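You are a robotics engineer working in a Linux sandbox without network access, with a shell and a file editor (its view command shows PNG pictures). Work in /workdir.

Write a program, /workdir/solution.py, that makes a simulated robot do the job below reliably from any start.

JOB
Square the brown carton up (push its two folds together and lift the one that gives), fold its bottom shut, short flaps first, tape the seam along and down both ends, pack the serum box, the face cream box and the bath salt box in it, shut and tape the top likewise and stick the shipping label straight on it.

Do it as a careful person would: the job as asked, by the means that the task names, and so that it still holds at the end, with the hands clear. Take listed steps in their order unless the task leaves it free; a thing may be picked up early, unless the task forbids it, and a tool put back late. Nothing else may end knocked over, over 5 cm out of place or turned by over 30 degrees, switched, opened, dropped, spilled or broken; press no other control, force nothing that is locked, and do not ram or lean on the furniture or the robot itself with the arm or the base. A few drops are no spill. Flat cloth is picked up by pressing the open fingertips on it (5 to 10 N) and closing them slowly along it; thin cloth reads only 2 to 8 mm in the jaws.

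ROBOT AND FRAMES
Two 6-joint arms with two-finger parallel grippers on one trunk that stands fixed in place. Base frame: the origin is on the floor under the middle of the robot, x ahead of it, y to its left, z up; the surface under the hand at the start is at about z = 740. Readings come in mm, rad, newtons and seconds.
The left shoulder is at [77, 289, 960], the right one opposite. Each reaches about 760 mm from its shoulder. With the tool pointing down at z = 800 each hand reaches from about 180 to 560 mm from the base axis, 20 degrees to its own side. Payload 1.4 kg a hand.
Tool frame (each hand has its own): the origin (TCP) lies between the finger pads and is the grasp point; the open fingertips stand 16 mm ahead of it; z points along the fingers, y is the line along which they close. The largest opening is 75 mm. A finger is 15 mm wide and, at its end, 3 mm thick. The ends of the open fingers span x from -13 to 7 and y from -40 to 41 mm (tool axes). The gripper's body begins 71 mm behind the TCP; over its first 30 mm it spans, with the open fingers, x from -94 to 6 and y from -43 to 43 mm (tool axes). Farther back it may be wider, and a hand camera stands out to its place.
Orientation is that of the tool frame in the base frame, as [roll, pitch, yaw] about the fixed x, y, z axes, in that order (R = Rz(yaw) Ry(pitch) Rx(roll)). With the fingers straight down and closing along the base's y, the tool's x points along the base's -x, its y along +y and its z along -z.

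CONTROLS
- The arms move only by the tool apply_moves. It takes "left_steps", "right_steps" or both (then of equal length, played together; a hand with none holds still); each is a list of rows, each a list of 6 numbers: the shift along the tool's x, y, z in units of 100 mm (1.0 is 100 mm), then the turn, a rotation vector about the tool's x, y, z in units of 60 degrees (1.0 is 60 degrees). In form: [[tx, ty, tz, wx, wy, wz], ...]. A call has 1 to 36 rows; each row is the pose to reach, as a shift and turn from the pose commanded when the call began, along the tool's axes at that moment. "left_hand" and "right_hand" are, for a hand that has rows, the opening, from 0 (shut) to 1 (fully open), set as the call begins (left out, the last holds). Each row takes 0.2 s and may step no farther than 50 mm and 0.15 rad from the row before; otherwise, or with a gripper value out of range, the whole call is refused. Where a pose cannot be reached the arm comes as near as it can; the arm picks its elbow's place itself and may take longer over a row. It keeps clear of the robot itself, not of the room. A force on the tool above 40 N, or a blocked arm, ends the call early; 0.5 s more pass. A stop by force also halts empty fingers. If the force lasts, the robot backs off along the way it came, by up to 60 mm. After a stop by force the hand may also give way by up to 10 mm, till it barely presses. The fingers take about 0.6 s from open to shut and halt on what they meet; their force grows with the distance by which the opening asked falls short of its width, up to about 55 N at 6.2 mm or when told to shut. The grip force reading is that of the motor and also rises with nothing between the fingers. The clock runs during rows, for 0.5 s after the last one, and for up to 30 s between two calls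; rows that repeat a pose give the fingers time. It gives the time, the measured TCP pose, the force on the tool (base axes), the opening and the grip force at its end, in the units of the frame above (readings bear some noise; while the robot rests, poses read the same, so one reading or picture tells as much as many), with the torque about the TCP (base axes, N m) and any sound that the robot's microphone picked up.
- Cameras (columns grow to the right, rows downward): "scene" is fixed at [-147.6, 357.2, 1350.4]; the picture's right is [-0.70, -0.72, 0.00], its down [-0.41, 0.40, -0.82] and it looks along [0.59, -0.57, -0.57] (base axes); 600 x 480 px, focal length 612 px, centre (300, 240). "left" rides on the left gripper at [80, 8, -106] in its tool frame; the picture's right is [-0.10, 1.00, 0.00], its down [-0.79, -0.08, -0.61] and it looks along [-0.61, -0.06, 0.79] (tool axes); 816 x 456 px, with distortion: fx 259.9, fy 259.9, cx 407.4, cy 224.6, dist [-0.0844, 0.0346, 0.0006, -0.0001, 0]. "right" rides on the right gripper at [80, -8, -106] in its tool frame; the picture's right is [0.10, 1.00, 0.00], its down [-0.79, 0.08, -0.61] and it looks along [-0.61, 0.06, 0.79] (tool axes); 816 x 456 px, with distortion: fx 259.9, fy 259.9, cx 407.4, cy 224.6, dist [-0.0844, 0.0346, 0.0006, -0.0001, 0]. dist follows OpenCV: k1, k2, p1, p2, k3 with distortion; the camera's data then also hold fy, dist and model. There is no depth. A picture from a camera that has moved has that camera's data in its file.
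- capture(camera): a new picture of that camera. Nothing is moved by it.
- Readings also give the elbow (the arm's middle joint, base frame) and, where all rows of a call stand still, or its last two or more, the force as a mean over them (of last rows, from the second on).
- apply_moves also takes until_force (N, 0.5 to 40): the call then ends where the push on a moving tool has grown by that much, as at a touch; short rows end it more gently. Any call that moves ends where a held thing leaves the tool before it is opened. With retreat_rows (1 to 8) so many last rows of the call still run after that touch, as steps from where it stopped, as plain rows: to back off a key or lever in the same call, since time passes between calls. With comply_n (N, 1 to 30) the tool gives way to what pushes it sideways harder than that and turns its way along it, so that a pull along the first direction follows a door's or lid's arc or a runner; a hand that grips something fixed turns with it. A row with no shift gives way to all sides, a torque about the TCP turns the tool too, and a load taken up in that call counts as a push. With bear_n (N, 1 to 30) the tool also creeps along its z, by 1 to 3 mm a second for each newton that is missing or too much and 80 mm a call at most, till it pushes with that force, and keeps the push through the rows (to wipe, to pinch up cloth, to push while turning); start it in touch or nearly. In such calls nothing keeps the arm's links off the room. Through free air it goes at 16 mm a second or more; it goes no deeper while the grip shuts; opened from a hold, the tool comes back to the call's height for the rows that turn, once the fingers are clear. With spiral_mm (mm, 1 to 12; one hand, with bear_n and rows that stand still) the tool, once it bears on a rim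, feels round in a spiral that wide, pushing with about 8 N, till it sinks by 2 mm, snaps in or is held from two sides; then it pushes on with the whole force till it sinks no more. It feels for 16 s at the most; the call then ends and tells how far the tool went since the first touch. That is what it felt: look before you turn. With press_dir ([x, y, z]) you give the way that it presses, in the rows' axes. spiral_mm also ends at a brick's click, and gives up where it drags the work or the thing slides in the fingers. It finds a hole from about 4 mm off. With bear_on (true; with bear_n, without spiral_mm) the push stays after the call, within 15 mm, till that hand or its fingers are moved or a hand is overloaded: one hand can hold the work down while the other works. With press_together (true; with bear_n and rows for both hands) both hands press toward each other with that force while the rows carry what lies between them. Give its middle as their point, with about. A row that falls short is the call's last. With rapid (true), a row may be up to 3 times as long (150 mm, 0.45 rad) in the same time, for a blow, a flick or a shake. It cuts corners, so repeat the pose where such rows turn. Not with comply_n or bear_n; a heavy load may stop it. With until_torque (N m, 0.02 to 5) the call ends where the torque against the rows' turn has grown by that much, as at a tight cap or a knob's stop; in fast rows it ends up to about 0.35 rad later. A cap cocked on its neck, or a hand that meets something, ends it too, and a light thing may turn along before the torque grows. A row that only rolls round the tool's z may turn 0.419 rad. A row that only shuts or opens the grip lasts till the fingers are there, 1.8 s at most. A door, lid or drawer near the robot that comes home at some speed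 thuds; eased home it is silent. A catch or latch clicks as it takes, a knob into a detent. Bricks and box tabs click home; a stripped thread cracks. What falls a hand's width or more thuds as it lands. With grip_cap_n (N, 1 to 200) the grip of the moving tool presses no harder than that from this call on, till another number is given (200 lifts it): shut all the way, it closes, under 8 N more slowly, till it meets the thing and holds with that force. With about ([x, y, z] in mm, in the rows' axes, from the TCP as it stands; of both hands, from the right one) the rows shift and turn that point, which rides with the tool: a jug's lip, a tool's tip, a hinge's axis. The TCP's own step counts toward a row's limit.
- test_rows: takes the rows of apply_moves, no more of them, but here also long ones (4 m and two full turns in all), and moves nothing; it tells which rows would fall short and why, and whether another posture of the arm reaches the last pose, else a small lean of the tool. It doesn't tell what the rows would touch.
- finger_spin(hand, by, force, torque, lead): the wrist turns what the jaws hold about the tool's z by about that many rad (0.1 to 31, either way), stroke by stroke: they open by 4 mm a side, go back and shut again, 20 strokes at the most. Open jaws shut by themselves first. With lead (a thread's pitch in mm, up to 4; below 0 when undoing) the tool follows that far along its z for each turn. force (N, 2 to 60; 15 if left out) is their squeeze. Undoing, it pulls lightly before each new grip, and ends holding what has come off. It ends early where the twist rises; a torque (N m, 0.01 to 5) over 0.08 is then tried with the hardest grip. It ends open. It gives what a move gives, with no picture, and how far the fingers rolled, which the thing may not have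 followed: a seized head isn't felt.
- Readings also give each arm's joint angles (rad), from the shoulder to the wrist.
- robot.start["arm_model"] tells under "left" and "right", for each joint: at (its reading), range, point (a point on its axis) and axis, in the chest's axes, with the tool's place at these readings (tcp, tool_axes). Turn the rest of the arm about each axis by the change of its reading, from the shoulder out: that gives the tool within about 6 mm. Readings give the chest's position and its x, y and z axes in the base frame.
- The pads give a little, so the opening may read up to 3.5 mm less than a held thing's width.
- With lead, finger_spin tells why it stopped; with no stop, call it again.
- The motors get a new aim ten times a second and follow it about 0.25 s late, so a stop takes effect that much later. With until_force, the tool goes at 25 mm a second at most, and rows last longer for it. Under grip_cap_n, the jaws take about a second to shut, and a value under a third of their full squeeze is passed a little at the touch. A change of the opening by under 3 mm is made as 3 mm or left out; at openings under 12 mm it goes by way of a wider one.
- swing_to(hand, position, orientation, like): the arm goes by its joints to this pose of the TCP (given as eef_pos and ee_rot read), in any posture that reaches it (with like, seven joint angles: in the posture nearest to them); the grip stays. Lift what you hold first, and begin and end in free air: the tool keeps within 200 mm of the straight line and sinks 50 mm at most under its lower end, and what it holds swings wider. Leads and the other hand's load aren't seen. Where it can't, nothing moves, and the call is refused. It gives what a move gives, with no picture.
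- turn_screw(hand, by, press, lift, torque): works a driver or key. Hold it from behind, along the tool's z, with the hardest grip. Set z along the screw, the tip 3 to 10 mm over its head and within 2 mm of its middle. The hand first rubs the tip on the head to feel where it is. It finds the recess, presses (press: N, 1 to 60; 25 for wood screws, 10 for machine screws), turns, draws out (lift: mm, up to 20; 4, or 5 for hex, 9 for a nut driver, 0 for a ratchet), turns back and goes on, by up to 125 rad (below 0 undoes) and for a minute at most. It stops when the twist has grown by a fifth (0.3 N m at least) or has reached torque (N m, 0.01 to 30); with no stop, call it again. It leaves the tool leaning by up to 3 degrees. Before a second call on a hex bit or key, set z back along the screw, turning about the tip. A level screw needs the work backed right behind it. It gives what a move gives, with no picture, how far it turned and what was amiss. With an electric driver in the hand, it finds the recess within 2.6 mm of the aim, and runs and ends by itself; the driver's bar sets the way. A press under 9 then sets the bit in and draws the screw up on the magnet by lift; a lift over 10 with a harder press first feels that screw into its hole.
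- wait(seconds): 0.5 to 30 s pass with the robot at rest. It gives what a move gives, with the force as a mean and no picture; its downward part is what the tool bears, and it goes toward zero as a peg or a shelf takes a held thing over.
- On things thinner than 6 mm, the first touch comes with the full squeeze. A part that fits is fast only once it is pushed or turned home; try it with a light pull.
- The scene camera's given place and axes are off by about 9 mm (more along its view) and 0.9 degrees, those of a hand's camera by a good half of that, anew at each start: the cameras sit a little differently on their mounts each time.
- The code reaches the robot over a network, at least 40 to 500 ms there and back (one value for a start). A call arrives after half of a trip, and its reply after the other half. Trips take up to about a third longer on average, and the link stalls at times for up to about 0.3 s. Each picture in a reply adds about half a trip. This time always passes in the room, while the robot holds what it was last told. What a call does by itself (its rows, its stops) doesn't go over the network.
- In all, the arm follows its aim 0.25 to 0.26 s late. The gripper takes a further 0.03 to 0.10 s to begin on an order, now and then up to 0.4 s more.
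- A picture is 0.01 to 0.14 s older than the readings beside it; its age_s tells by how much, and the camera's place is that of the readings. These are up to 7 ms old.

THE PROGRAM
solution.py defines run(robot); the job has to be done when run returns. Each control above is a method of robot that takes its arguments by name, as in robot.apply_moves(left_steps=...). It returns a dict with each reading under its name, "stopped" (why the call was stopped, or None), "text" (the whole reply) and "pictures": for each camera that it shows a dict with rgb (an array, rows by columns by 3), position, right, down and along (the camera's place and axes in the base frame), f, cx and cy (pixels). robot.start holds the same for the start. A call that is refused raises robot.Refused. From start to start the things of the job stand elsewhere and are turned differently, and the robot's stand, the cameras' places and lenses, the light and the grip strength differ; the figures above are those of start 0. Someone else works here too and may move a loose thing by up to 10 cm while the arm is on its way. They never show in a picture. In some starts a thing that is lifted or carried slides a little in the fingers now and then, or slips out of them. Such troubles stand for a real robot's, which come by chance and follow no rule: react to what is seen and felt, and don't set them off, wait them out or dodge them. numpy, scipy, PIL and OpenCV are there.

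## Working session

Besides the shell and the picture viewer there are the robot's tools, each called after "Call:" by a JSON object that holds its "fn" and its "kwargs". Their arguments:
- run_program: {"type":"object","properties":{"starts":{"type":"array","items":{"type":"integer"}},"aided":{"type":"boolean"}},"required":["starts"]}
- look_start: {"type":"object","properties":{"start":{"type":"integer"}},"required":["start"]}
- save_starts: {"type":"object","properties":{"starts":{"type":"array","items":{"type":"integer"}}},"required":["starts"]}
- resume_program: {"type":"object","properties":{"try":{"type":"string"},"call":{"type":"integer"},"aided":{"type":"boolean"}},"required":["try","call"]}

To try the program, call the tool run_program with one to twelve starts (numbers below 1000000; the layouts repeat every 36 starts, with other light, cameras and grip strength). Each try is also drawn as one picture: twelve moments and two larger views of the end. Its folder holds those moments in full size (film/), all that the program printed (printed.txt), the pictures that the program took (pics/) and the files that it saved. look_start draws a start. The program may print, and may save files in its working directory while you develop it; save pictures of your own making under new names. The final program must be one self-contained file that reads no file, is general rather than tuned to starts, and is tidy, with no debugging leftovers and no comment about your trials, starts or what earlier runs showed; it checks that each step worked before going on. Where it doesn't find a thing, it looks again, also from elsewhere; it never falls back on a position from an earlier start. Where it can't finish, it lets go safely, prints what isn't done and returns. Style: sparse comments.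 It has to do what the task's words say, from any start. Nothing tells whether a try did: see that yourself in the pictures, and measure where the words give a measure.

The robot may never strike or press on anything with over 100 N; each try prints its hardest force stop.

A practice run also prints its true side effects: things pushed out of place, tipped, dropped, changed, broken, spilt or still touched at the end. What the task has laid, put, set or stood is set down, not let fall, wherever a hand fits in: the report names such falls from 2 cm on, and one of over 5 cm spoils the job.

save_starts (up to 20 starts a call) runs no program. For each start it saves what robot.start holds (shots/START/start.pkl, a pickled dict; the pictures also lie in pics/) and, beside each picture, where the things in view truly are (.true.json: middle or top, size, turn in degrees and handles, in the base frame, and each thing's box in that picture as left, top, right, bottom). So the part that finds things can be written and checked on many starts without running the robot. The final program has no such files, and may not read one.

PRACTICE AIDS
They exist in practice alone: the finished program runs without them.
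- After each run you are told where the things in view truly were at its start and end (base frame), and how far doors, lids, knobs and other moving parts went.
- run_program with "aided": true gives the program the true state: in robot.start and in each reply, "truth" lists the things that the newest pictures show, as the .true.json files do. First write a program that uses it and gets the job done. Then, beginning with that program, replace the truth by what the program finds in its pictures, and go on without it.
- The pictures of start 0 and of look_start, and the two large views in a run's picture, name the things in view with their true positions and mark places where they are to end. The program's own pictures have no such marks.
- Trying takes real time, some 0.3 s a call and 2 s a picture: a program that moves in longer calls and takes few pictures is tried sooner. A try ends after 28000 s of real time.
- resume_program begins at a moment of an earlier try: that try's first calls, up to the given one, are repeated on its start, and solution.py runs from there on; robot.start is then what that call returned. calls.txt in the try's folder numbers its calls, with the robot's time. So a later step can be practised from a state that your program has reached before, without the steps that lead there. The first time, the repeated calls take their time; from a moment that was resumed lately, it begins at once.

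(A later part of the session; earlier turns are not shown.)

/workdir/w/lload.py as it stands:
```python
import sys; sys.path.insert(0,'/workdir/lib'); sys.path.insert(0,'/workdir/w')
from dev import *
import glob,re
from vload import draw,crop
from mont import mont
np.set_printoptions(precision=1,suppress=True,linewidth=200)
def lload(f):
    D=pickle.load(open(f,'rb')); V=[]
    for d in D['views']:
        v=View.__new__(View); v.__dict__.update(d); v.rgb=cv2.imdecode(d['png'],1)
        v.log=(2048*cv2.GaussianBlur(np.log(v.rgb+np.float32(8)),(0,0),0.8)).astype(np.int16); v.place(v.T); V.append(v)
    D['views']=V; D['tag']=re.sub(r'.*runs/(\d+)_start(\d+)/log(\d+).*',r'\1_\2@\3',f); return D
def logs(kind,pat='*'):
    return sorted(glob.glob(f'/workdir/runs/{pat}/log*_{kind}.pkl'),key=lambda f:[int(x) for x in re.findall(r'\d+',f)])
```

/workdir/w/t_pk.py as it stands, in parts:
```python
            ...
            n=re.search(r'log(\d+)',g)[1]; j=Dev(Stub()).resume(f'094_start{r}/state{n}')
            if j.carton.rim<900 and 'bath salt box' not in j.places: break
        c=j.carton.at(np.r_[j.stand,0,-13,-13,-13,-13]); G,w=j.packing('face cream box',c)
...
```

```bash
cd /workdir/w; sed -i 's/if j.carton.rim<900/if j.carton and j.carton.rim<900/' t_pk.py; python t_pk.py
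```

```text
[(45, -24, 0), (20, -24, 0), (6, -14, 0), (-3, -13, 0)] 
  18 [490, -232, -45] reach [0.5, 0.9, 1.4, 1.9, 2.2, 2.3, 2.3] gap [72, 43, 15, 1, -2, 4, 4] tilt 0
  10 [490, -232, -45] reach [0.4, 0.8, 1.2, 1.7, 2.0, 2.1, 2.2] gap [72, 43, 15, 1, -2, 4, 4] tilt 0
  19 [462, -254, -48] reach [1.1, 1.6, 2.0, 2.6, 2.9, 3.0, 3.1] gap [72, 43, 15, 1, -2, 4, 4] tilt 0
  25 [476, -254, -48] reach [0.8, 1.2, 1.6, 2.1, 2.5, 2.5, 2.6] gap [72, 43, 15, 1, -2, 4, 4] tilt 0
  26 [476, -232, -45] reach [1.1, 1.6, 2.0, 2.6, 2.9, 2.9, 3.0] gap [72, 43, 15, 1, -2, 4, 4] tilt 0
[(45, -20, 0), (20, -20, 0), (2, -20, 0), (-3, -17, 0)] 
  18 [490, -232, -45] reach [0.5, 0.9, 1.4, 1.9, 2.2, 2.4, 2.4] gap [72, 43, 15, 5, 0, -2, 0] tilt 0
  10 [490, -232, -45] reach [0.4, 0.8, 1.2, 1.7, 2.0, 2.2, 2.2] gap [72, 43, 15, 5, 0, -2, 0] tilt 0
  19 [462, -254, -48] reach [1.1, 1.6, 2.0, 2.5, 2.9, 3.1, 3.1] gap [72, 43, 15, 5, 0, -2, 0] tilt 0
  25 [476, -254, -48] reach [0.8, 1.2, 1.6, 2.1, 2.4, 2.6, 2.7] gap [72, 43, 15, 5, 0, -2, 0] tilt 0
  26 [476, -232, -45] reach [1.1, 1.6, 2.0, 2.5, 2.8, 3.0, 3.1] gap [72, 43, 15, 5, 0, -2, 0] tilt 0
[(45, -21, -2), (20, -21, -4), (2, -21, -4), (-3, -18, -3)] 
  18 [490, -232, -45] reach [0.9, 1.3, 1.7, 2.0, 2.1, 2.3, 2.5] gap [71, 43, 19, 9, 7, 3, 3] tilt 5
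  10 [490, -232, -45] reach [0.7, 1.2, 1.6, 1.9, 1.9, 2.2, 2.3] gap [71, 43, 19, 9, 7, 3, 3] tilt 5
  19 [462, -254, -48] reach [1.4, 1.9, 2.4, 2.7, 2.8, 3.0, 3.2] gap [71, 43, 19, 9, 7, 3, 3] tilt 5
  25 [476, -254, -48] reach [1.1, 1.5, 2.0, 2.3, 2.4, 2.6, 2.7] gap [71, 43, 19, 9, 7, 3, 3] tilt 5
  26 [476, -232, -45] reach [1.5, 1.9, 2.4, 2.7, 2.8, 3.0, 3.1] gap [71, 43, 19, 9, 7, 3, 3] tilt 5
[(45, -22, -4), (20, -22, -6), (2, -22, -6), (-3, -19, -4)] 
  18 [490, -232, -45] reach [0.9, 1.3, 1.5, 1.8, 1.9, 2.1, 2.3] gap [71, 43, 21, 11, 9, 5, 4] tilt 5
  10 [490, -232, -45] reach [0.7, 1.1, 1.4, 1.6, 1.7, 1.9, 2.2] gap [71, 43, 21, 11, 9, 5, 4] tilt 5
  19 [462, -254, -48] reach [1.4, 1.9, 2.2, 2.5, 2.6, 2.8, 3.1] gap [71, 43, 21, 11, 9, 5, 4] tilt 5
  25 [476, -254, -48] reach [1.1, 1.5, 1.8, 2.0, 2.1, 2.4, 2.6] gap [71, 43, 21, 11, 9, 5, 4] tilt 5
  26 [476, -232, -45] reach [1.4, 1.9, 2.2, 2.4, 2.6, 2.8, 3.0] gap [71, 43, 21, 11, 9, 5, 4] tilt 5
```

```bash
cd /workdir; ls; wc -l lib/*.py; cat lib/g_pack.py
```

```text
final.py
lib
old
pics
runs
shots
solution.py
src
start0
w
   226 lib/a_geom.py
   197 lib/b2_cam.py
   255 lib/b3_find.py
   169 lib/b4_carton.py
   195 lib/b5_look.py
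   349 lib/b_motion.py
   175 lib/c_flaps.py
   231 lib/d_tape.py
   140 lib/dev.py
   130 lib/f_turn.py
   165 lib/g_pack.py
   220 lib/h_square.py
    79 lib/i_label.py
    53 lib/j_job.py
  2584 total
from f_turn import *


# ---------------------------------------------------------------- the boxes

# Each box's turn and its way down as (height over the floor, across the carton, lean). The short flaps need both ends free.
PACKED = {"bath salt box": (180, [(198, 8, 20), (143, 16, 24), (93, 28, 26), (22, 39, 26), (0, 41, 26)]),
          "face cream box": (180, [(198, -5, 12), (143, -12, 6), (93, -19, 2), (45, -24, 0), (20, -24, 0), (6, -14, 0), (-3, -13, 0)]),
          "serum box": (-90, [(198, -5, 0), (143, -5, 0), (93, -5, 0), (63, -5, 0), (41, -7, 0)])}
FLOOR = TABLE + 7


def box_grasps(size, tilts, leans=(0,), offsets=(0,)):
    """Tool poses round the box's middle, closing across its width."""
    turns = (0, 90, 180, 270) if size[0] == size[1] else (0, 180)
    grid = grid_of(turns, tilts, leans, offsets)
    turn, tilt, lean, offset = grid.T
    T = pose(np.outer(offset, X) + (size[2] / 2 - 3) * Z, rot(X, lean) @ rot(Y, tilt) @ frame(-Z, X))
    return pose(R=rot(Z, turn)) @ T, grid


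def box_balls(size):
    r = min(size[1], size[2]) / 2
    return np.array([[x, y, 0, r * 1.15] for x in np.linspace(-1, 1, 3) * (size[0] / 2 - r) for y in (r - size[1] / 2, size[1] / 2 - r)])


def box_at(name, p):
    return placed(p, TABLE + SIZES[name][2] / 2)


def gape(name, spare=22):
    return min(SIZES[name][1] + spare, 75)


class Packer(Turner):
    def pick_ways(self, hand, name, places, G, boxes):
        T = (box_at(name, places)[..., None, :, :] @ G).reshape(-1, 4, 4)
        w = Ways(self.arms[hand], np.stack([T @ pose([0, 0, -55]), T], 1), gape(name), len(T))
        return w.clear("room", boxes, 10)

    def packing(self, name, c):
        """Grasps of a box and, for each, the right hand's best way down into the carton."""
        size, (turn, way) = SIZES[name], PACKED[name]
        G, grid = box_grasps(size, (-5, 0, 5, 10, 15), offsets=(12, 22) if turn < 0 else (-10, -5, 0))
        keys = []
        for height, across, lean in way:
            R = rot(c.u, lean) @ rot(Z, c.yaw + turn)
            keys.append(pose(np.r_[c.point(0, across)[:2], FLOOR + height + np.abs(R[2]) @ size / 2], R))
        w = Ways(self.right, np.array(keys)[None] @ (pose(R=rot(Z, -grid[:, 0])) @ G)[:, None], gape(name, 9))
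        w.bonus = -0.01 * np.abs(grid[w.index][:, [1, 3]]).sum(1)
        w.clear("carton", c.parts(), 10)
        return G[w.index], w

    def pack_plan(self, name):
        G, into = self.packing(name, self.carton)
        w = self.pick_ways("right", name, self.places[name], G, self.around(name))
        w.margins["into"] = 1.3 + 2 * (into.score()[w.index] - into.score().max())
        w.prune()
        trace('pack', name, w, (into, w.index[0]))  #D
        return w.margin(), G[w.index[0]], into.T[w.index[0]]

    def restow(self, name, zones, urge):
        """Moves a box to a spot outside the zones; urge is how much it counts that the right hand can pack it from there."""
        size, now, boxes = SIZES[name], self.places[name], self.around(name)
        P = grid_of(np.arange(self.edge + 50, 560, 25), np.arange(-90, self.leftmost + 130, 25), range(0, 90 if size[0] == size[1] else 180, 30))
        balls = moved_balls(box_at(name, P), box_balls(size))
        gap = np.minimum(clearance(balls, boxes[1:]), clearance(balls, zones) + 18)
        P, gap = P[gap > min(18, gap.max() - 1)], gap[gap > min(18, gap.max() - 1)]
        upright = self.carton or Carton(self.stands[ON_BOTTOM], ON_BOTTOM, **dict.fromkeys("LRFB", -12))
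        G, into = self.packing(name, upright)
        G = G[into.score() > into.score().max() - 0.02][:4]
        later = self.pick_ways("right", name, P, G, self.room(name, "flat carton") + upright.bulk()).by_group(len(P), len(G))
        worth = urge * (later > 0.7) * np.minimum(later, 1.2) + np.minimum(gap, 40) / 100 - np.linalg.norm((P - now)[:, :2], axis=1) / 1000
        order = np.argsort(-worth)[:60]
        P, worth = np.r_[P[order], P[order] + 180 * Z], np.tile(worth[order], 2)
        G, grid = box_grasps(size, (0, 15, 30, 45), (-12, 0, 12), (0,) if size[0] < 80 else (-15, 0, 15))
        level = pose(G[:, :3, 3], rot(Z, grid[:, 0]) @ rot(X, -grid[:, 2]) @ rot(Z, -grid[:, 0]) @ G[:, :3, :3])
        plans = []
        for hand in HANDS:
            up = self.pick_ways(hand, name, now, G, boxes)
            up.bonus = -np.abs(grid[up.index]) @ [0, 0.004, 0.03, 0.005]
            up.prune(8)
            down = self.pick_ways(hand, name, P, level[up.index], boxes)
            i, j = np.divmod(down.index, len(up.index))
            down.margins["pick"], down.bonus = up.margin(j), up.bonus[j] + worth[i]
            i, j = divmod(down.prune().index[0], len(up.index))
            plans.append((down.score()[0] - 9 * (down.margin() < 0), down, G[up.index[j]], P[i]))
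        _, down, grasp, spot = max(plans, key=lambda plan: plan[0])
        hand, (above, T) = down.arm.hand, down.best()
        trace('restow', name, hand, spot)  #D
        self.pick(hand, name, grasp)
        self.travel(self.around(), **{hand: shifted(T, 45 * Z)})
        self.let_go(hand, name, [above, shifted(T, 14 * Z), T], 22)
        self.places[name] = spot

    def pick(self, hand, name, grasp):
        arm, size, at = self.arms[hand], SIZES[name], lambda: box_at(name, self.places[name]) @ grasp
        self.approach(name, lambda: self.reach(hand, at() @ pose([0, 0, -55]), gape(name)), [hand], 16)
        T, D = at(), inv(grasp)
        self.go(mm=20, **{hand: [T @ pose([0, 0, -40]), T]})
        width = self.grip(hand, 12, 6)
        self.show('grip')  #D
        if abs(width - size[1] + 1) > 6:
            raise Failed(f"the {name} is not in the hand")
        arm.hold(moved_balls(D, box_balls(size)), 1.0, D[:3, 3])
        arm.width, self.carried = size[1], (arm, name, T, self.places.pop(name))
        self.go(mm=25, **{hand: shifted(T, 50 * Z)})

    def let_go(self, hand, name, path, spare):
        arm = self.arms[hand]
        self.go(mm=16, **{hand: list(path[1:-1])})
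        self.go(mm=8, hold=1, **{hand: (path[-1], -2 * Z)})
        self.show('down')  #D
        if arm.at[2, 3] > path[-1][2, 3] + 16:
            self.go(mm=22, **{hand: list(path[-2::-1])})
            raise Failed(f"the {name} does not go down")
        arm.release()
        self.carried = None
        self.ungrip(hand, gape(name, spare), 3, **{hand: path[-1]})
        self.go(mm=22, **{hand: list(path[-2::-1])})

    def box_check(self, name):
        """After a mishap with a box: puts it back, or finds it if it has left the hand."""
        if self.carried:
            (arm, _, T, place), self.carried = self.carried, None
            if arm.opening > SIZES[name][1] - 8:
                self.go(**{arm.hand: shifted(arm.at, np.clip(self.carton.rim + 135 - arm.at[2, 3], 0, 200) * Z if self.over_carton(arm) else 0)})
                self.travel(self.around(), **{arm.hand: shifted(T, 45 * Z)})
                self.let_go(arm.hand, name, [T @ pose([0, 0, -55]), shifted(T, 14 * Z), T], 22)
                self.places[name] = place
                return
            arm.release()
            if self.over_carton(arm):
                return
            self.places[name] = np.r_[arm.at[:2, 3], place[2]]
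        if name in self.places:
            self.locate(name)

    def over_carton(self, arm):
        c = self.carton
        return c and (np.abs((arm.at[:3, 3] - c.point(0, 0)) @ np.c_[c.u, c.v]) < [105, 70]).all()

    def clear_away(self, zones):
        blocks = lambda name: clearance(moved_balls(box_at(name, self.places[name]), box_balls(SIZES[name])), zones) < -4
        for name in sorted(SIZES, key=lambda name: -self.places[name][1]):
            self.persist(lambda: self.restow(name, zones, 0.8), lambda: (self.carried or blocks(name)) and self.box_check(name),
                         lambda: not blocks(name))

    def pack(self, name):
        def act():
            self.open_wide("BF")
            self.open_wide("LR")
            self.centre()
            if self.pack_plan(name)[0] < 0.55:
                self.restow(name, [], 3.0)
            _, grasp, path = self.pack_plan(name)
            self.pick("right", name, grasp)
            self.travel(self.around(), right=path[0])
            self.let_go("right", name, path, 9)

        def review():
            self.box_check(name)
            self.track()

        self.persist(act, review, lambda: name not in self.places, 5)
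```

```bash
cd /workdir; cat lib/d_tape.py
```

```text
from c_flaps import *


# ---------------------------------------------------------------- the tape gun

ROLLER = np.array([141.5, -50.5, 29.0])
GUN_BALLS = np.array([[141.5, -50.5, 29, 24], [118, -26, 29, 26], [-45, -17, 29, 21], [-90, -17, 29, 21], [-138, -17, 29, 21]] +
                     [[*(26 * heading(a) + [36.5, 9, 29]), 32] for a in range(0, 360, 72)])
# The roller's way in legs of (along the carton, height over the rim, pitch of the handle, push along, push down).
TAPE_RUN = dict(near=[(160, -70, 85, 0, 0)],
                start=[(131, -69, 85, 0, 0), (125.5, -68, 85, -4, 0), (125.5, -66, 85, -5, -0.5)],
                up=[(125.5, -22, 85, -5, -1)],
                over=[(125.5, -10, 85, -1.5, -1), (125, 6, 85, -1, -1), (120, 18, 85, -0.5, -0.5), (108, 18, 85, -0.5, 0), (103, 14, 85, -0.5, 5),
                      (45, 15, 88, -0.5, 8)],
                along=[(5, 15, 78, 0, 8), (-30, 15, 68, 0, 8), (-65, 15, 54, 0, 8), (-100, 15, 42, 0, 7), (-110, 15, 40, 0, 5), (-120, 15, 39, -1, 2.5),
                       (-133, 13, 38, -1, 0), (-134, -10, 37, 0, 0)],
                end=[(-125.5, -12, 37, 3, 0.5), (-125.5, -15, 37, 5, 0.5)],
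                down=[(-125.5, -78, 37, 5, 0.5)],
                cut=[(-125.5, -79, 45, 5, 0.5), (-125.5, -73, 53, 4, 0), (-140, -62, 55, 0, 0), (-165, -45, 55, 0, 0), (-170, 25, 60, 0, 0)])


def gun_grasp(flipped=1, along=-55.0, tilt=25.0, lean=0.0):
    return pose(np.multiply.outer(along, X) + [0, -17, 22], rot(X, lean) @ rot(Y, -tilt) @ frame(-Z, -X) @ rot(Z, 180 * flipped))


def moved_balls(T, balls):
    points = T[..., None, :3, 3] + spun(T[..., None, :, :], balls[:, :3])
    return np.concatenate([points, np.broadcast_to(balls[:, 3:], points.shape[:-1] + (1,))], -1)


TAPING = gun_grasp()
HOLDING, BACKING = 12.5, 2.5
CARRYING = grid_of((0, 1), (-55, -80), (0, 15, 30), (0, -12, -24))


class Taper(Folder):
    def carry_ways(self, places):
        """Ways to grasp the gun where it lies and to let it go at each of the places."""
        up, down = placed(self.places["gun"]) @ gun_grasp(*CARRYING.T), placed(places)[:, None] @ gun_grasp(*CARRYING.T[:3])
        T = np.stack(np.broadcast_arrays(up, down), 2).reshape(-1, 2, 4, 4)
        w = Ways(self.right, np.concatenate([T, T @ pose([0, 0, -70])], 1), 46, len(T))
        w.bonus = -0.5 * np.abs(dot(w.T[:, 0, :3, 2], heading(self.places["gun"][2])) - 0.2) + 0.04 * CARRYING[w.index % len(CARRYING), 3]
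        return w.clear("room", self.things("gun", "flat carton"), 20)

    def parking(self):
        """A place for the gun, away from the work, where the hand can take it the way that it tapes."""
        now = self.places["gun"]
        P = grid_of(np.arange(max(self.edge + 75, 330), 540, 30), np.arange(min(now[1] - 80, -620), -520, 30), range(0, 80, 10))
        T = placed(P) @ TAPING
        w = Ways(self.right, np.stack([T, T @ pose([0, 0, -70])], 1), 46, len(P)).clear("room", self.things("gun", "flat carton"), 20)
        balls = moved_balls(placed(P), GUN_BALLS)
        margin = np.min([w.by_group(len(P), 1), self.carry_ways(P).by_group(len(P), len(CARRYING)), clearance(balls, self.things("gun")) / 20], 0)
        best = np.argmax(np.minimum(margin, 1.1) - 0.002 * np.maximum((balls[..., 1] + balls[..., 3]).max(1), -640) + 0.05 * np.minimum(margin, 2))
        trace('parking', P[best], margin[best])  #D
        return P[best]

    def return_gun(self):
        """Puts the gun back where it lay, or as near to there as the hand reaches."""
        steps = grid_of((0, -14, -26), (0, 14, 26), (0, -9, -18, 9))
        steps = steps[np.linalg.norm(steps[:, :2], axis=1) < 32]
        margin = self.carry_ways(self.gun_home + steps).by_group(len(steps), len(CARRYING))
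        self.move_gun(self.gun_home + steps[np.argmax(np.minimum(margin, 0.8) - np.linalg.norm(steps, axis=1) / 100)])

    def take_gun(self, *style):
        grasp, at = gun_grasp(*style[:3]), lambda: placed(self.places["gun"]) @ gun_grasp(*style)
        self.approach("gun", lambda: self.reach("right", at() @ pose([0, 0, -70]), 46), ["right"], 18)
        T, D = at(), inv(grasp)
        self.go(mm=20, right=[T @ pose([0, 0, -45]), T])
        width = self.grip("right", 200, 3)
        self.show('gun gripped')  #D
        if not 15 < width < 28:
            raise Failed("the gun is not in the hand")
        self.grasp, self.gun_place = grasp, self.places.pop("gun")
        self.right.hold(moved_balls(D, GUN_BALLS), 4.2, put(D, [10, 0, 25]), put(D, ROLLER))
        self.right.width = 24.0
        self.go(mm=25, right=shifted(T, 80 * Z))

    def put_gun(self, place):
        T = placed(place) @ self.grasp
        self.travel(self.around(), right=shifted(T, 70 * Z))
        self.go(mm=14, hold=1, right=[shifted(T, 12 * Z), (T, -2 * Z)])
        self.right.release()
        self.places["gun"] = place
        self.go(rows=2, right=T)
        self.go(grips=dict(right=46), hold=2)
        self.go(right=T @ pose([0, 0, -70]))

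    def drop_check(self):
        """After a mishap with the gun: lays it down, or finds it if it has left the hand."""
        if len(self.right.held) and self.right.opening > 15:
            return self.put_gun(self.gun_place)
        if len(self.right.held):
            gun = self.right.at @ inv(self.grasp)
            self.places["gun"] = np.r_[gun[:2, 3], bearing(gun[:3, 0])]
            self.right.release()
            self.withdraw()
        self.locate("gun")

    def move_gun(self, place):
        def act():
            w = self.carry_ways(place[None])
            w.best()
            self.take_gun(*CARRYING[w.index[0]])
            self.put_gun(place)

        def review():
            if len(self.right.held) or not self.glimpse("gun", "right"):
                self.drop_check()

        there = lambda p: np.linalg.norm(p[:2] - place[:2]) < 18 and abs(wrap(p[2] - place[2])) < 7
        self.persist(act, review, lambda: there(self.places["gun"]))

    def off_the_run(self, w, key, push, run):
        """Scores the left hand's ways by their push and their distance from the gun and from the right arm."""
        T, forces = (np.array(part) for part in zip(*run))
        w.pressing(push, [key])
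        told = self.left.told(w.T[:, key], self.left.bearable(w.T[:, key], push))
        w.margins["arm"] = (np.min([ball_gap(told, one) for one in self.right.told(T, forces)], 0) - 36) / 18
        balls = w.balls[:, key].copy()
        balls[:, -3:, 3] += [20, 40, 40]
        w.margins["gun"] = (np.min([ball_gap(balls, one) for one in moved_balls(T @ inv(TAPING), GUN_BALLS)], 0) - 5) / 22
        return w.clear("room", self.room(), 25)

    def hold_ways(self, c, run):
        """Where the left hand can press both long flaps down, a finger on each."""
        flip, lean, side, twist = grid_of((1, -1), (10, 20, 30, 36, 42), (-6, 0, 6), (-12, 0, 12)).T
        R = rot(Z, twist) @ rot(-c.v, lean) @ rot(c.u, side) @ frame(-Z, flip[:, None] * c.u)
        w = Ways(self.left, pose(c.point(-68, 0) + np.array([62, 20, 4])[:, None] * Z - (R @ TIP)[:, None], R[:, None]), 30)
        w.bonus -= (0.04 * np.abs(side) + 0.02 * np.abs(twist) + 0.015 * lean)[w.index]
        w.margins["reach"] += 0.4
        return self.off_the_run(w, 2, BACKING * c.u - HOLDING * Z, run["start"] + run["up"] + run["over"])

    def beside_ways(self, c, run):
        """Where the left hand can press on the far flap while the gun passes."""
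        spots = [c.point(u, v, 3)[None] for u in (-45, -15, 15) for v in (50, 58)]
        w = Ways(self.left, np.concatenate([fingertip_paths(p, Z[None], facing=0.45) for p in spots]), 0.0, 2000)
        w.bonus += -0.5 * w.T[:, 0, 2, 2] - 0.003 * np.abs((w.T[:, 0, :3, 3] - c.point(0, 0)) @ c.u)
        return self.off_the_run(w.slope([c.flap("B", 90)], [0]), 0, -HOLDING * Z, run["over"][-1:] + run["along"] + run["down"] + run["cut"])

    def tape_margin(self, c):
        run = self.tape_run(c)
        reach = self.right.solve(np.array([T for leg in run.values() for T, _ in leg]))[1].min()
        return min(reach / 0.4, self.beside_ways(c, run).margin() - 0.25)

    def tape_run(self, c):
        def key(u, up, pitch, along, down):
            R = frame(-c.v, np.cos(np.radians(pitch)) * c.u - np.sin(np.radians(pitch)) * Z)
            return pose(c.point(u, 0, up - 1) - R @ ROLLER, R) @ TAPING, along * c.u - down * Z

        return {name: [key(*k) for k in leg] for name, leg in TAPE_RUN.items()}

    def lay_tape(self):
        """While the left hand holds the flaps shut, the gun rolls up one end wall, along the seam and down the other."""
        c = self.carton
        run = self.tape_run(c)
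        (above, halfway, down), (press,) = self.hold_ways(c, run).best(), self.beside_ways(c, run).best()
        self.approach_carton(lambda: self.travel(self.around(), dict(left=75), left=above), ["left"])
        self.go(mm=10, left=[(blend(above, halfway, 0.5), NO_FORCE), (halfway, -7 * Z)])
        self.show('halfway')  #D
        self.go(rows=3, grips=dict(left=26), left=(down, self.left.bearable(down, BACKING * c.u - HOLDING * Z)))
        self.show('held')  #D
        if self.left.at[2, 3] > down[2, 3] + 12:
            raise Failed("the flaps do not go down")
        self.carton = Sealed(c.state, c.rim)
        self.travel(self.around(), right=run["near"][0][0])
        aside = self.roll(run["near"])[1] * -Z
        aside += self.roll(run["start"], aside)[1] @ c.u * c.u
        if abs(aside @ c.u) > 22:
            raise Failed("the carton is not where the roller meets it")
        heard = self.roll(run["up"], aside)[0]
        if "rip" not in heard:
            raise Failed("the tape does not take")
        if "rip" not in self.roll(run["over"], aside)[0]:
            raise Failed("the tape does not follow")
        self.go(mm=14, left=[down, shifted(down, 30 * Z)])
        self.go(grips=dict(left=0), left=shifted(press, 30 * Z))
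        self.go(mm=12, rows=3, left=[press, (press, self.left.bearable(press, -HOLDING * Z))])
        self.show('beside')  #D
        aside = aside * [1, 1, 0]
        aside -= self.roll(run["along"], aside)[1] * Z
        aside += self.roll(run["end"], aside)[1] @ c.u * c.u
        self.rolled_down = "rip" in self.roll(run["down"], aside)[0]
        self.roll(run["cut"], aside)
        self.go(left=[press, shifted(press, 35 * Z)])

    def roll(self, leg, aside=0.0):
        """Runs a leg of the roller's way. Gives what was heard, and how far the roller ends from its aim."""
        self.heard = ""
        self.go(mm=10, right=[(shifted(T, aside), force) for T, force in leg])
        self.roller(self.heard)  #D
        return self.heard, put(self.right.at, self.right.lever) - put(self.right.goal, self.right.lever)

    def check_tape(self):
        """Looks whether the flaps are shut, and how far the tape runs."""
        rim, creased = self.carton.rim, dict(L=90, R=90, F=48, B=48)
        views = self.track(Carton(self.carton.state, rim, **creased), rise=50, swings=(0, 100))
        self.carton = follow(views, Sealed(self.carton.state, rim), 15, 4)[0]
        seam, *ends = self.carton.tape_shares(views)
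        self.tape_seen(views, seam, ends)  #D
        self.taped = not any(share < 0.45 for share in (seam, *ends)) and (self.rolled_down or seam > 0.75 and ends[0] > 0.6)
        if not seam > 0.15:
            self.carton = follow(views, Carton(self.carton.state, rim, **creased), 15, 4)[0]

    def tape(self):
        def act():
            if not len(self.right.held):
                if not isinstance(self.carton, Sealed):
                    self.centre(self.tape_margin)
                T = placed(self.places["gun"]) @ TAPING
                if self.right.solve(np.array([T, T @ pose([0, 0, -70])]))[1].min() < 0.08:
                    self.move_gun(self.parking())
                self.take_gun()
            self.lay_tape()
            self.put_gun(self.gun_place)

        def review():
            if len(self.right.held) or not self.glimpse("gun", "right"):
                self.back_off()
                self.drop_check()
            self.check_tape()

        self.taped = self.rolled_down = False
        self.persist(act, review, lambda: self.taped)

    def back_off(self):
        """Takes the gun off the carton, or else straight up."""
        if len(self.right.held) and self.right.opening > 15:
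            at = self.right.at
            off = put(at, self.right.lever) - self.carton.point(0, 0, -150) if self.carton else 999 * Z
            with contextlib.suppress(Stopped):
                self.go(mm=12, right=[at, shifted(at, 45 * unit(off) if np.linalg.norm(off[:2]) < 190 else 20 * Z)])
```

```bash
cd /workdir; cat lib/b_motion.py; cat lib/j_job.py
```

```text
from a_geom import *
def trace(*a):  #D
    f = lambda w, i=0: w.arm.hand[0] + ':' + ','.join(f'{k[:4]}{m[i]:.1f}' for k, m in w.margins.items())  #D
    print('   ', *[f(x) if isinstance(x, Ways) else f(*x) if isinstance(x, tuple) and isinstance(x[0], Ways) else np.round(x, 1).tolist() if isinstance(x, (np.ndarray, float, np.floating)) else x for x in a], flush=True)  #D


# ---------------------------------------------------------------- moving

STIFFNESS = np.array([80.0, 80, 80, 10, 10, 10])
STICTION = np.array([.005, .012, .011, .010, .008, .007])
NO_FORCE = np.zeros(3)


class Failed(Exception):
    pass


class Stopped(Failed):
    pass


class Moved(Failed):
    pass


class Arm:
    """One arm: its calibration, what it was told, and what it holds."""

    def __init__(self, hand):
        self.hand = hand
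        self.base, self.offset, self.mount = np.eye(4), np.zeros(6), nominal_mount(hand)
        self.q = self.read = self.command = self.aim = None
        self.opening = self.width = 75.0
        self.push, self.play, self.gripping = NO_FORCE, np.zeros(6), False
        self.wood = np.zeros(3, np.float32)
        self.release()

    def hold(self, balls, weight=0.0, centre=NO_FORCE, lever=NO_FORCE):
        self.held, self.weight, self.centre, self.lever = balls, weight, centre, lever

    def release(self):
        self.hold(np.zeros((0, 4)))

    def tool(self, q):
        return self.base @ fk(self.hand, q + self.offset)

    @property
    def at(self):
        return self.tool(self.q)

    @property
    def goal(self):
        return self.tool(self.aim)

    def solve(self, T):
        """Joint readings for a true tool pose, and their least distance to a limit."""
        q, spare = ik(self.hand, inv(self.base) @ T)
        q = q - self.offset
        return q, np.minimum(np.minimum(q - Q_LO, Q_HI - q).min(-1), 1.5 * spare)

    def balls(self, q, opening=None):
        return arm_balls(self.hand, q + self.offset, np.r_[hand_balls(self.width if opening is None else opening), self.held], self.base)

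    def reckoned(self, q, opening):
        """The spheres without the calibration; by these the robot judges whether the arm would meet itself."""
        return arm_balls(self.hand, q, np.r_[hand_balls(opening), self.held])

    def lag(self, q, force):
        """How far the soft joints give under a force of the tool and the weight that it carries."""
        points, axes, T = links(self.hand, q)
        levers = lambda p: np.cross(axes, ((T[..., :3, 3] + spun(T, p))[..., None, :] - points) / 1000)
        return (dot(levers(self.lever), force[..., None, :]) + self.weight * levers(self.centre)[..., 2]) / STIFFNESS

    def bearable(self, T, force):
        """The force, lessened so that the wrist does not give far enough to count as blocked."""
        q = self.solve(T)[0]
        turn = apart(fk(self.hand, q), fk(self.hand, q + self.lag(q, force)))[1]
        return force * (0.27 / np.maximum(turn, 0.27))[..., None]

    def told(self, T, force):
        """The reckoned spheres round the bare arm when it is commanded to press."""
        q = self.solve(T)[0]
        return arm_balls(self.hand, np.clip(q + self.lag(q, force), Q_LO, Q_HI), hand_balls(26.0))

    def order(self, q, force):
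        self.play = np.clip(self.play + 1.5 * (q - self.aim), -STICTION, STICTION)
        self.aim, self.push = q, force
        return fk(self.hand, np.clip(q + self.play + self.lag(q, force), Q_LO + .01, Q_HI - .01))

    def exerted(self):
        """The force of the tool, by how far the joints trail their command."""
        idle = self.lag(self.q, NO_FORCE)
        J = np.array([self.lag(self.q, e) - idle for e in np.eye(3)]).T
        return np.linalg.lstsq(J, ik(self.hand, self.command)[0] - self.q - self.play - idle, rcond=None)[0]


class Ways:
    """Candidate tool paths (candidates x keys) of one arm, scored by their worst margin; 1 is ample."""

    def __init__(self, arm, T, opening=0.0, count=600):
        q, room = arm.solve(T)
        keep = np.argsort(-room.min(1))[:max(int((room.min(1) > 0.08).sum()), 10)]
        self.arm, self.T, self.index, self.count, self.opening = arm, T[keep], keep, count, opening
        self.balls = arm.balls(q[keep], opening)
        self.margins = {"reach": room[keep].min(1) / 0.25, "trunk": trunk_gap(arm.reckoned(q[keep], opening)).min(1) / 12}
        self.bonus = -0.12 * np.abs(q[keep, 0] - arm.aim).max(-1)

    def clear(self, name, boxes, mm, keys=slice(None), first=0):
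        self.margins[name] = clearance(self.balls[:, keys, first:], boxes).min(1) / mm
        return self.prune()

    def slope(self, touched, keys, give=0.0):
        """The fingers have to stand off what their tips touch."""
        far = np.minimum(np.linalg.norm(hand_balls(0)[4:, :3] - TIP, axis=1), 70)
        gaps = [box_gap(self.balls[:, k, 4:4 + len(far)], *b) / far for k, b in zip(keys, touched)]
        self.margins["slope"] = (np.min(gaps, (0, 2)) + give) / 0.25
        return self.prune()

    def pressing(self, force, keys=slice(None)):
        """The arm has to be able to press with this force."""
        force = self.arm.bearable(self.T[:, keys], force)
        self.margins["trunk"] = np.minimum(self.margins["trunk"], trunk_gap(self.arm.told(self.T[:, keys], force)).min(1) / 10)
        strength = np.linalg.norm(force, axis=-1).min(1)
        self.bonus += 0.25 * (strength - strength.max())
        return self.prune()

    def score(self):
        M = np.array(list(self.margins.values()))
        return np.minimum(M.min(0), 1.3) + 0.2 * np.minimum(M, 2).mean(0) + self.bonus

    def prune(self, count=None):
        keep = np.argsort(-self.score())[:count or self.count]
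        self.T, self.balls, self.index, self.bonus = self.T[keep], self.balls[keep], self.index[keep], self.bonus[keep]
        self.margins = {k: m[keep] for k, m in self.margins.items()}
        return self

    def margin(self, i=0):
        return np.min([m[i] for m in self.margins.values()], 0)

    def by_group(self, groups, size):
        """The best margin in each group of size candidates."""
        best = np.full(groups, -9.0)
        np.maximum.at(best, self.index // size, self.margin(slice(None)))
        return best

    def best(self):
        trace('way', self.arm.hand, self)  #D
        if self.margin() < 0:
            raise Failed("the hand cannot get there")
        return list(self.T[0])


def best_pair(a, b, keys=(-1,)):
    """The best two ways of the two arms that keep apart."""
    ia, ib = (np.unique(np.geomspace(1, len(w.T), 36).astype(int) - 1) for w in (a, b))
    joints = lambda w, i: w.arm.solve(w.T[i][:, [min(k, w.T.shape[1] - 1) for k in keys]])[0]
    A, B = (w.arm.reckoned(joints(w, i), w.opening)[:, :, ::2] for w, i in ((a, ia), (b, ib)))
    gap = np.array([ball_gap(one, B).min(1) for one in A])
    sa, sb = a.score()[ia][:, None], b.score()[ib][None]
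    i, j = np.unravel_index(np.argmax(np.minimum(np.minimum(sa, sb), (gap - 28) / 22) + 0.3 * (sa + sb)), gap.shape)
    trace('pair', round(float(gap[i, j])), (a, ia[i]), (b, ib[j]))  #D
    if min(a.margin(ia[i]), b.margin(ib[j]), gap[i, j] - 15) < 0:
        raise Failed("the hands cannot get there")
    return a.T[ia[i]], b.T[ib[j]]


POINTING = orientations(-Z, 96)


def fingertip_paths(points, normals, turns=None, facing=0.15):
    """Poses of shut fingers whose tips touch a surface at the points, in all orientations that face it."""
    R = POINTING[:, None] if turns is None else (turns[:, None] @ POINTING[None, :, None]).reshape(-1, len(points), 3, 3)
    R = np.broadcast_to(R, (len(R), len(points), 3, 3))
    R = R[(dot(R[..., 2], normals) < -facing).all(1)]
    return touching(points, normals, R)


def touching(points, normals, R):
    tips = TIP_CORNERS @ np.swapaxes(R, -1, -2)
    middle = tips.mean(-2)
    sunk = dot(tips, normals[..., None, :]).min(-1) - dot(middle, normals)
    return pose(points - middle - sunk[..., None] * normals, R)


def resting_pose(hand):
    return pose([300, 380 * SIDE[hand], 980], frame([0.2, 0, -1], -X))


class Mover:
    def __init__(self, robot):
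        self.robot, self.heard, self.berth = robot, "", 35.0
        self.arms = {h: Arm(h) for h in HANDS}
        self.left, self.right = self.arms["left"], self.arms["right"]
        self.rng = np.random.default_rng(0)
        self.note(robot.start)
        for arm in self.arms.values():
            arm.command, arm.aim = arm.read, arm.q

    def note(self, reply):
        for h, arm in self.arms.items():
            if h + "_eef_pos" in reply:
                arm.read = pose(reply[h + "_eef_pos"], Rotation.from_euler("xyz", reply[h + "_ee_rot"]).as_matrix())
                arm.q, arm.opening = np.delete(reply[h + "_joint angles"], 2), reply[h + "_opening"]
        return reply

    def call(self, name, **args):
        return self.note(getattr(self.robot, name)(**args))

    def play(self, paths, grips=None, hold=0, **options):
        """Runs lists of (joint readings, force) as rows."""
        grips = grips or {}
        paths = {h: paths.get(h) or [(self.arms[h].aim, self.arms[h].push)] for h in {*paths, *grips}}
        if not paths:
            return
        count = max(map(len, paths.values())) + hold
        keys = {h: [self.arms[h].order(*p[min(i, len(p) - 1)]) for i in range(count)] for h, p in paths.items()}
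        for h, width in grips.items():
            self.arms[h].width, self.arms[h].gripping = width, False
            options[h + "_hand"] = width / 75.0
        rows, resumes = self.rows(keys), 4
        while rows:
            steps = {}
            for h, p in rows.items():
                D = inv(self.arms[h].command) @ np.array(p[:36])
                steps[h + "_steps"] = np.c_[D[:, :3, 3] / 100, rotvec(D[:, :3, :3]) / (np.pi / 3)].tolist()
                self.arms[h].command = p[:36][-1]
            reply = self.call("apply_moves", **steps, **options)
            self.heard += "".join(line for line in reply["text"].splitlines() if line.startswith("heard"))
            if not reply["stopped"] and "out of reach" not in reply["text"]:
                rows = {h: p[36:] for h, p in rows.items() if p[36:]}
                continue
            # A stop resets the commands of both arms. A hand that only touched a thing may also be said to have lost it.
            lost = re.search(r"row (\d+) \((\w+) hand\): the held thing", reply["stopped"] or "")
            if not (lost and resumes) or self.arms[lost[2]].gripping:
                self.berth += 12 * ("other arm" in reply["text"])
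                self.settle()
                raise Stopped(reply["stopped"] or "a pose is out of reach")
            left = {h: p[min(int(lost[1]), len(p)) - 1:] for h, p in rows.items()}
            keys = {h: left.get(h) or [arm.command] * len(next(iter(left.values()))) for h, arm in self.arms.items()}
            self.resync()
            rows, resumes = self.rows({h: [blend(self.arms[h].command, p[0], 0.5)] + p for h, p in keys.items()}), resumes - 1

    def rows(self, keys):
        """The commands that lead through the keys in steps that are allowed."""
        limit = np.array([49.0, 0.148])
        legs = {h: list(zip([self.arms[h].command] + p, p)) for h, p in keys.items()}
        parts = np.max([[np.max(apart(*leg) / limit) for leg in p] for p in legs.values()], 0).astype(int) + 1
        return {h: [blend(*leg, (j + 1) / n) for leg, n in zip(p, parts) for j in range(n)] for h, p in legs.items()}

    def resync(self):
        """Sets the arms' commands to where they stand."""
        for arm in self.arms.values():
            arm.command = arm.read
            with contextlib.suppress(self.robot.Refused):
                self.call("swing_to", hand=arm.hand, position=arm.read[:3, 3].tolist(), like=np.insert(arm.q, 2, 0.0).tolist(),
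                          orientation=Rotation.from_matrix(arm.read[:3, :3]).as_euler("xyz").tolist())

    def settle(self):
        self.resync()
        for arm in self.arms.values():
            arm.aim, arm.push, arm.play = arm.q, NO_FORCE, np.zeros(6)

    def grip(self, hand, force, hold, **goal):
        self.go(grips={hand: 0}, hold=hold, options=dict(grip_cap_n=force), **goal)
        self.arms[hand].gripping = True
        return self.arms[hand].opening

    def ungrip(self, hand, opening, hold, **goal):
        self.go(grips={hand: opening}, hold=hold, options=dict(grip_cap_n=200), **goal)

    def go(self, mm=35.0, rad=0.12, rows=1, grips=None, hold=0, options=None, **goals):
        """Straight moves, in step for both hands, through lists of poses or of (pose, force)."""
        legs = {}
        for h, G in goals.items():
            G = [g if isinstance(g, tuple) else (g, NO_FORCE) for g in (G if isinstance(G, list) else [G])]
            legs[h] = [(self.arms[h].goal, self.arms[h].push)] + G
        paths = {h: [] for h in legs}
        for i in range(max(map(len, legs.values()), default=1) - 1):
            moving = {h: L[i:i + 2] for h, L in legs.items() if i + 1 < len(L)}
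            n = max([rows] + [int(np.ceil(np.max(apart(a[0], b[0]) / np.array([mm, rad])))) for a, b in moving.values()])
            for h, ((A, f), (B, g)) in moving.items():
                for s in np.arange(1, n + 1) / n:
                    paths[h].append((self.arms[h].solve(blend(A, B, s))[0], f + (g - f) * s))
        self.play(paths, grips, hold, **(options or {}))

    def curve(self, arm, goal, boxes, other, opening, margin=25.0):
        """A joint-space curve to goal that keeps off the boxes and the other arm, and how badly it fails to."""
        s = np.linspace(0, 1, 25)[:, None]
        line, bows = arm.aim + s * (goal - arm.aim), np.c_[3 * s * (1 - s) ** 2, 3 * s * s * (1 - s)]

        def gaps(Q):
            B, own = arm.balls(Q, opening), arm.reckoned(Q, opening)
            gap = np.minimum(clearance(B, boxes), trunk_gap(own) + 10)
            return B, gap if other is None else np.minimum(gap, ball_gap(own, other) - self.berth)

        ends, end_gaps = gaps(line[[0, -1]])

        def cost(bend):
            Q = np.clip(line + bows @ bend, np.minimum(Q_LO + .05, line), np.maximum(Q_HI - .05, line))
            Q[..., 2] = np.maximum(Q[..., 2], np.minimum(0.55, line[:, 2]))
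            B, gap = gaps(Q)
            away = [np.linalg.norm(B[..., ::6, :3] - e[::6, :3], axis=-1).min(-1) for e in ends]
            need = np.minimum(margin, np.minimum(end_gaps[0] + 0.15 * away[0], end_gaps[1] + 0.15 * away[1]) - 2)
            T = fk(arm.hand, Q)
            mm, rad = apart(T[..., 1:, :, :], T[..., :-1, :, :])
            short = np.maximum(need - gap, 0)
            return np.maximum(mm / 45, rad / 0.14).sum(-1) + short.sum(-1) + 2 * short.max(-1), short.max(-1), Q

        best = [c[0] for c in cost(np.zeros((1, 2, 6)))]
        for attempt in range(4):
            if best[1] < 4 + 2 * attempt:
                break
            mean, spread = np.zeros((2, 6)), np.full((2, 6), 0.3 + 0.15 * attempt)
            for _ in range(7):
                bend = mean + spread * self.rng.standard_normal((40, 2, 6))
                bend[0] = mean
                total, short, Q = cost(bend)
                elite = np.argsort(total)[:6]
                mean, spread = bend[elite].mean(0), 0.5 * spread + 0.4 * bend[elite].std(0)
                if total[elite[0]] < best[0]:
                    best = [total[elite[0]], short[elite[0]], Q[elite[0]]]
        return best[2], best[1]

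    def travel(self, boxes, grips=None, **goals):
        """Free moves round the obstacles, of both hands at once where they can pass each other."""
        grips = grips or {}
        wide = {h: max(arm.width, grips.get(h, 0)) for h, arm in self.arms.items()}
        goal = {h: self.arms[h].solve(T)[0] for h, T in goals.items()}
        shape = lambda h, q: self.arms[h].reckoned(q, wide[h])
        if len(goal) == 2:
            plan = {h: self.curve(self.arms[h], goal[h], boxes, None, wide[h]) for h in HANDS}
            gap = ball_gap(*(shape(h, plan[h][0]) for h in HANDS))
            if gap.min() < min(self.berth + 23, gap[0] - 2, gap[-1] - 2):
                first = max(HANDS, key=lambda h: ball_gap(shape(h, plan[h][0]), shape(OTHER[h], self.arms[OTHER[h]].aim)).min())
                for h in (first, OTHER[first]):
                    self.travel(boxes, {k: v for k, v in grips.items() if k == h}, **{h: goals[h]})
                return
        else:
            plan = {h: self.curve(self.arms[h], goal[h], boxes, shape(OTHER[h], self.arms[OTHER[h]].aim), wide[h]) for h in goal}
        if max(short for _, short in plan.values()) > 18:
            raise Failed("no free way for the arm")
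        steps = [apart(T[1:], T[:-1]) for T in (fk(h, Q) for h, (Q, _) in plan.items())]
        time = np.r_[0, np.cumsum(np.max([np.maximum(mm / 45, rad / 0.135) for mm, rad in steps], 0) + 1e-6)]
        when = np.linspace(0, time[-1], int(time[-1]) + 2)[1:]
        paths = {h: [(q, NO_FORCE) for q in np.array([np.interp(when, time, c) for c in Q.T]).T] for h, (Q, _) in plan.items()}
        # Fingers that may still be round something shut only when they are away.
        late = {h: g for h, g in grips.items() if g < self.arms[h].width and clearance(self.arms[h].balls(self.arms[h].q)[:4], boxes) < 8}
        self.play(paths, {h: g for h, g in grips.items() if h not in late})
        self.play({}, late, 2)
from i_label import *


# ---------------------------------------------------------------- the job

class Job(Labeller):
    carried = None

    def pack_all(self):
        for name in PACKED:
            self.pack(name)

    def steps(self):
        return [("finding the things", self.survey),
                ("squaring the carton up", self.square_up),
                ("folding its bottom shut", self.fold_flaps),
                ("taping its bottom", self.tape),
                ("turning it upright", self.turn_over),
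                ("packing the boxes", self.pack_all),
                ("folding its top shut", self.fold_flaps),
                ("taping its top", self.tape),
                ("sticking the label on", self.label)]

    def tidy_up(self):
        """Sets down what the hands hold, puts the gun back and takes the hands away."""
        chores = [("setting the box down", lambda: self.carried and self.box_check(self.carried[1])),
                  ("laying the tape gun down", lambda: len(self.right.held) and (self.back_off(), self.drop_check())),
                  ("putting the tape gun back", lambda: hasattr(self, "gun_home") and self.return_gun()),
                  ("clearing the hands", lambda: self.travel(self.around(), **{h: resting_pose(h) for h in HANDS}))]
        return [name for name, chore in chores if not self.works(name, chore)]

    def works(self, name, step):
        try:
            trace('=====', name)  #D
            step()
            return True
        except Exception as why:
            import traceback; isinstance(why, Failed) or print(traceback.format_exc())  #D
            print(f"{name} failed: {why}")
            return False

    def run(self):
        steps = self.steps()
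        while steps and self.works(*steps[0]):
            steps.pop(0)
        if steps:
            self.works("letting go", self.withdraw)
        undone = [name for name, _ in steps] + self.tidy_up()
        print("not done: " + ", ".join(undone) if undone else "done")


def run(robot):
    Job(robot).run()
```

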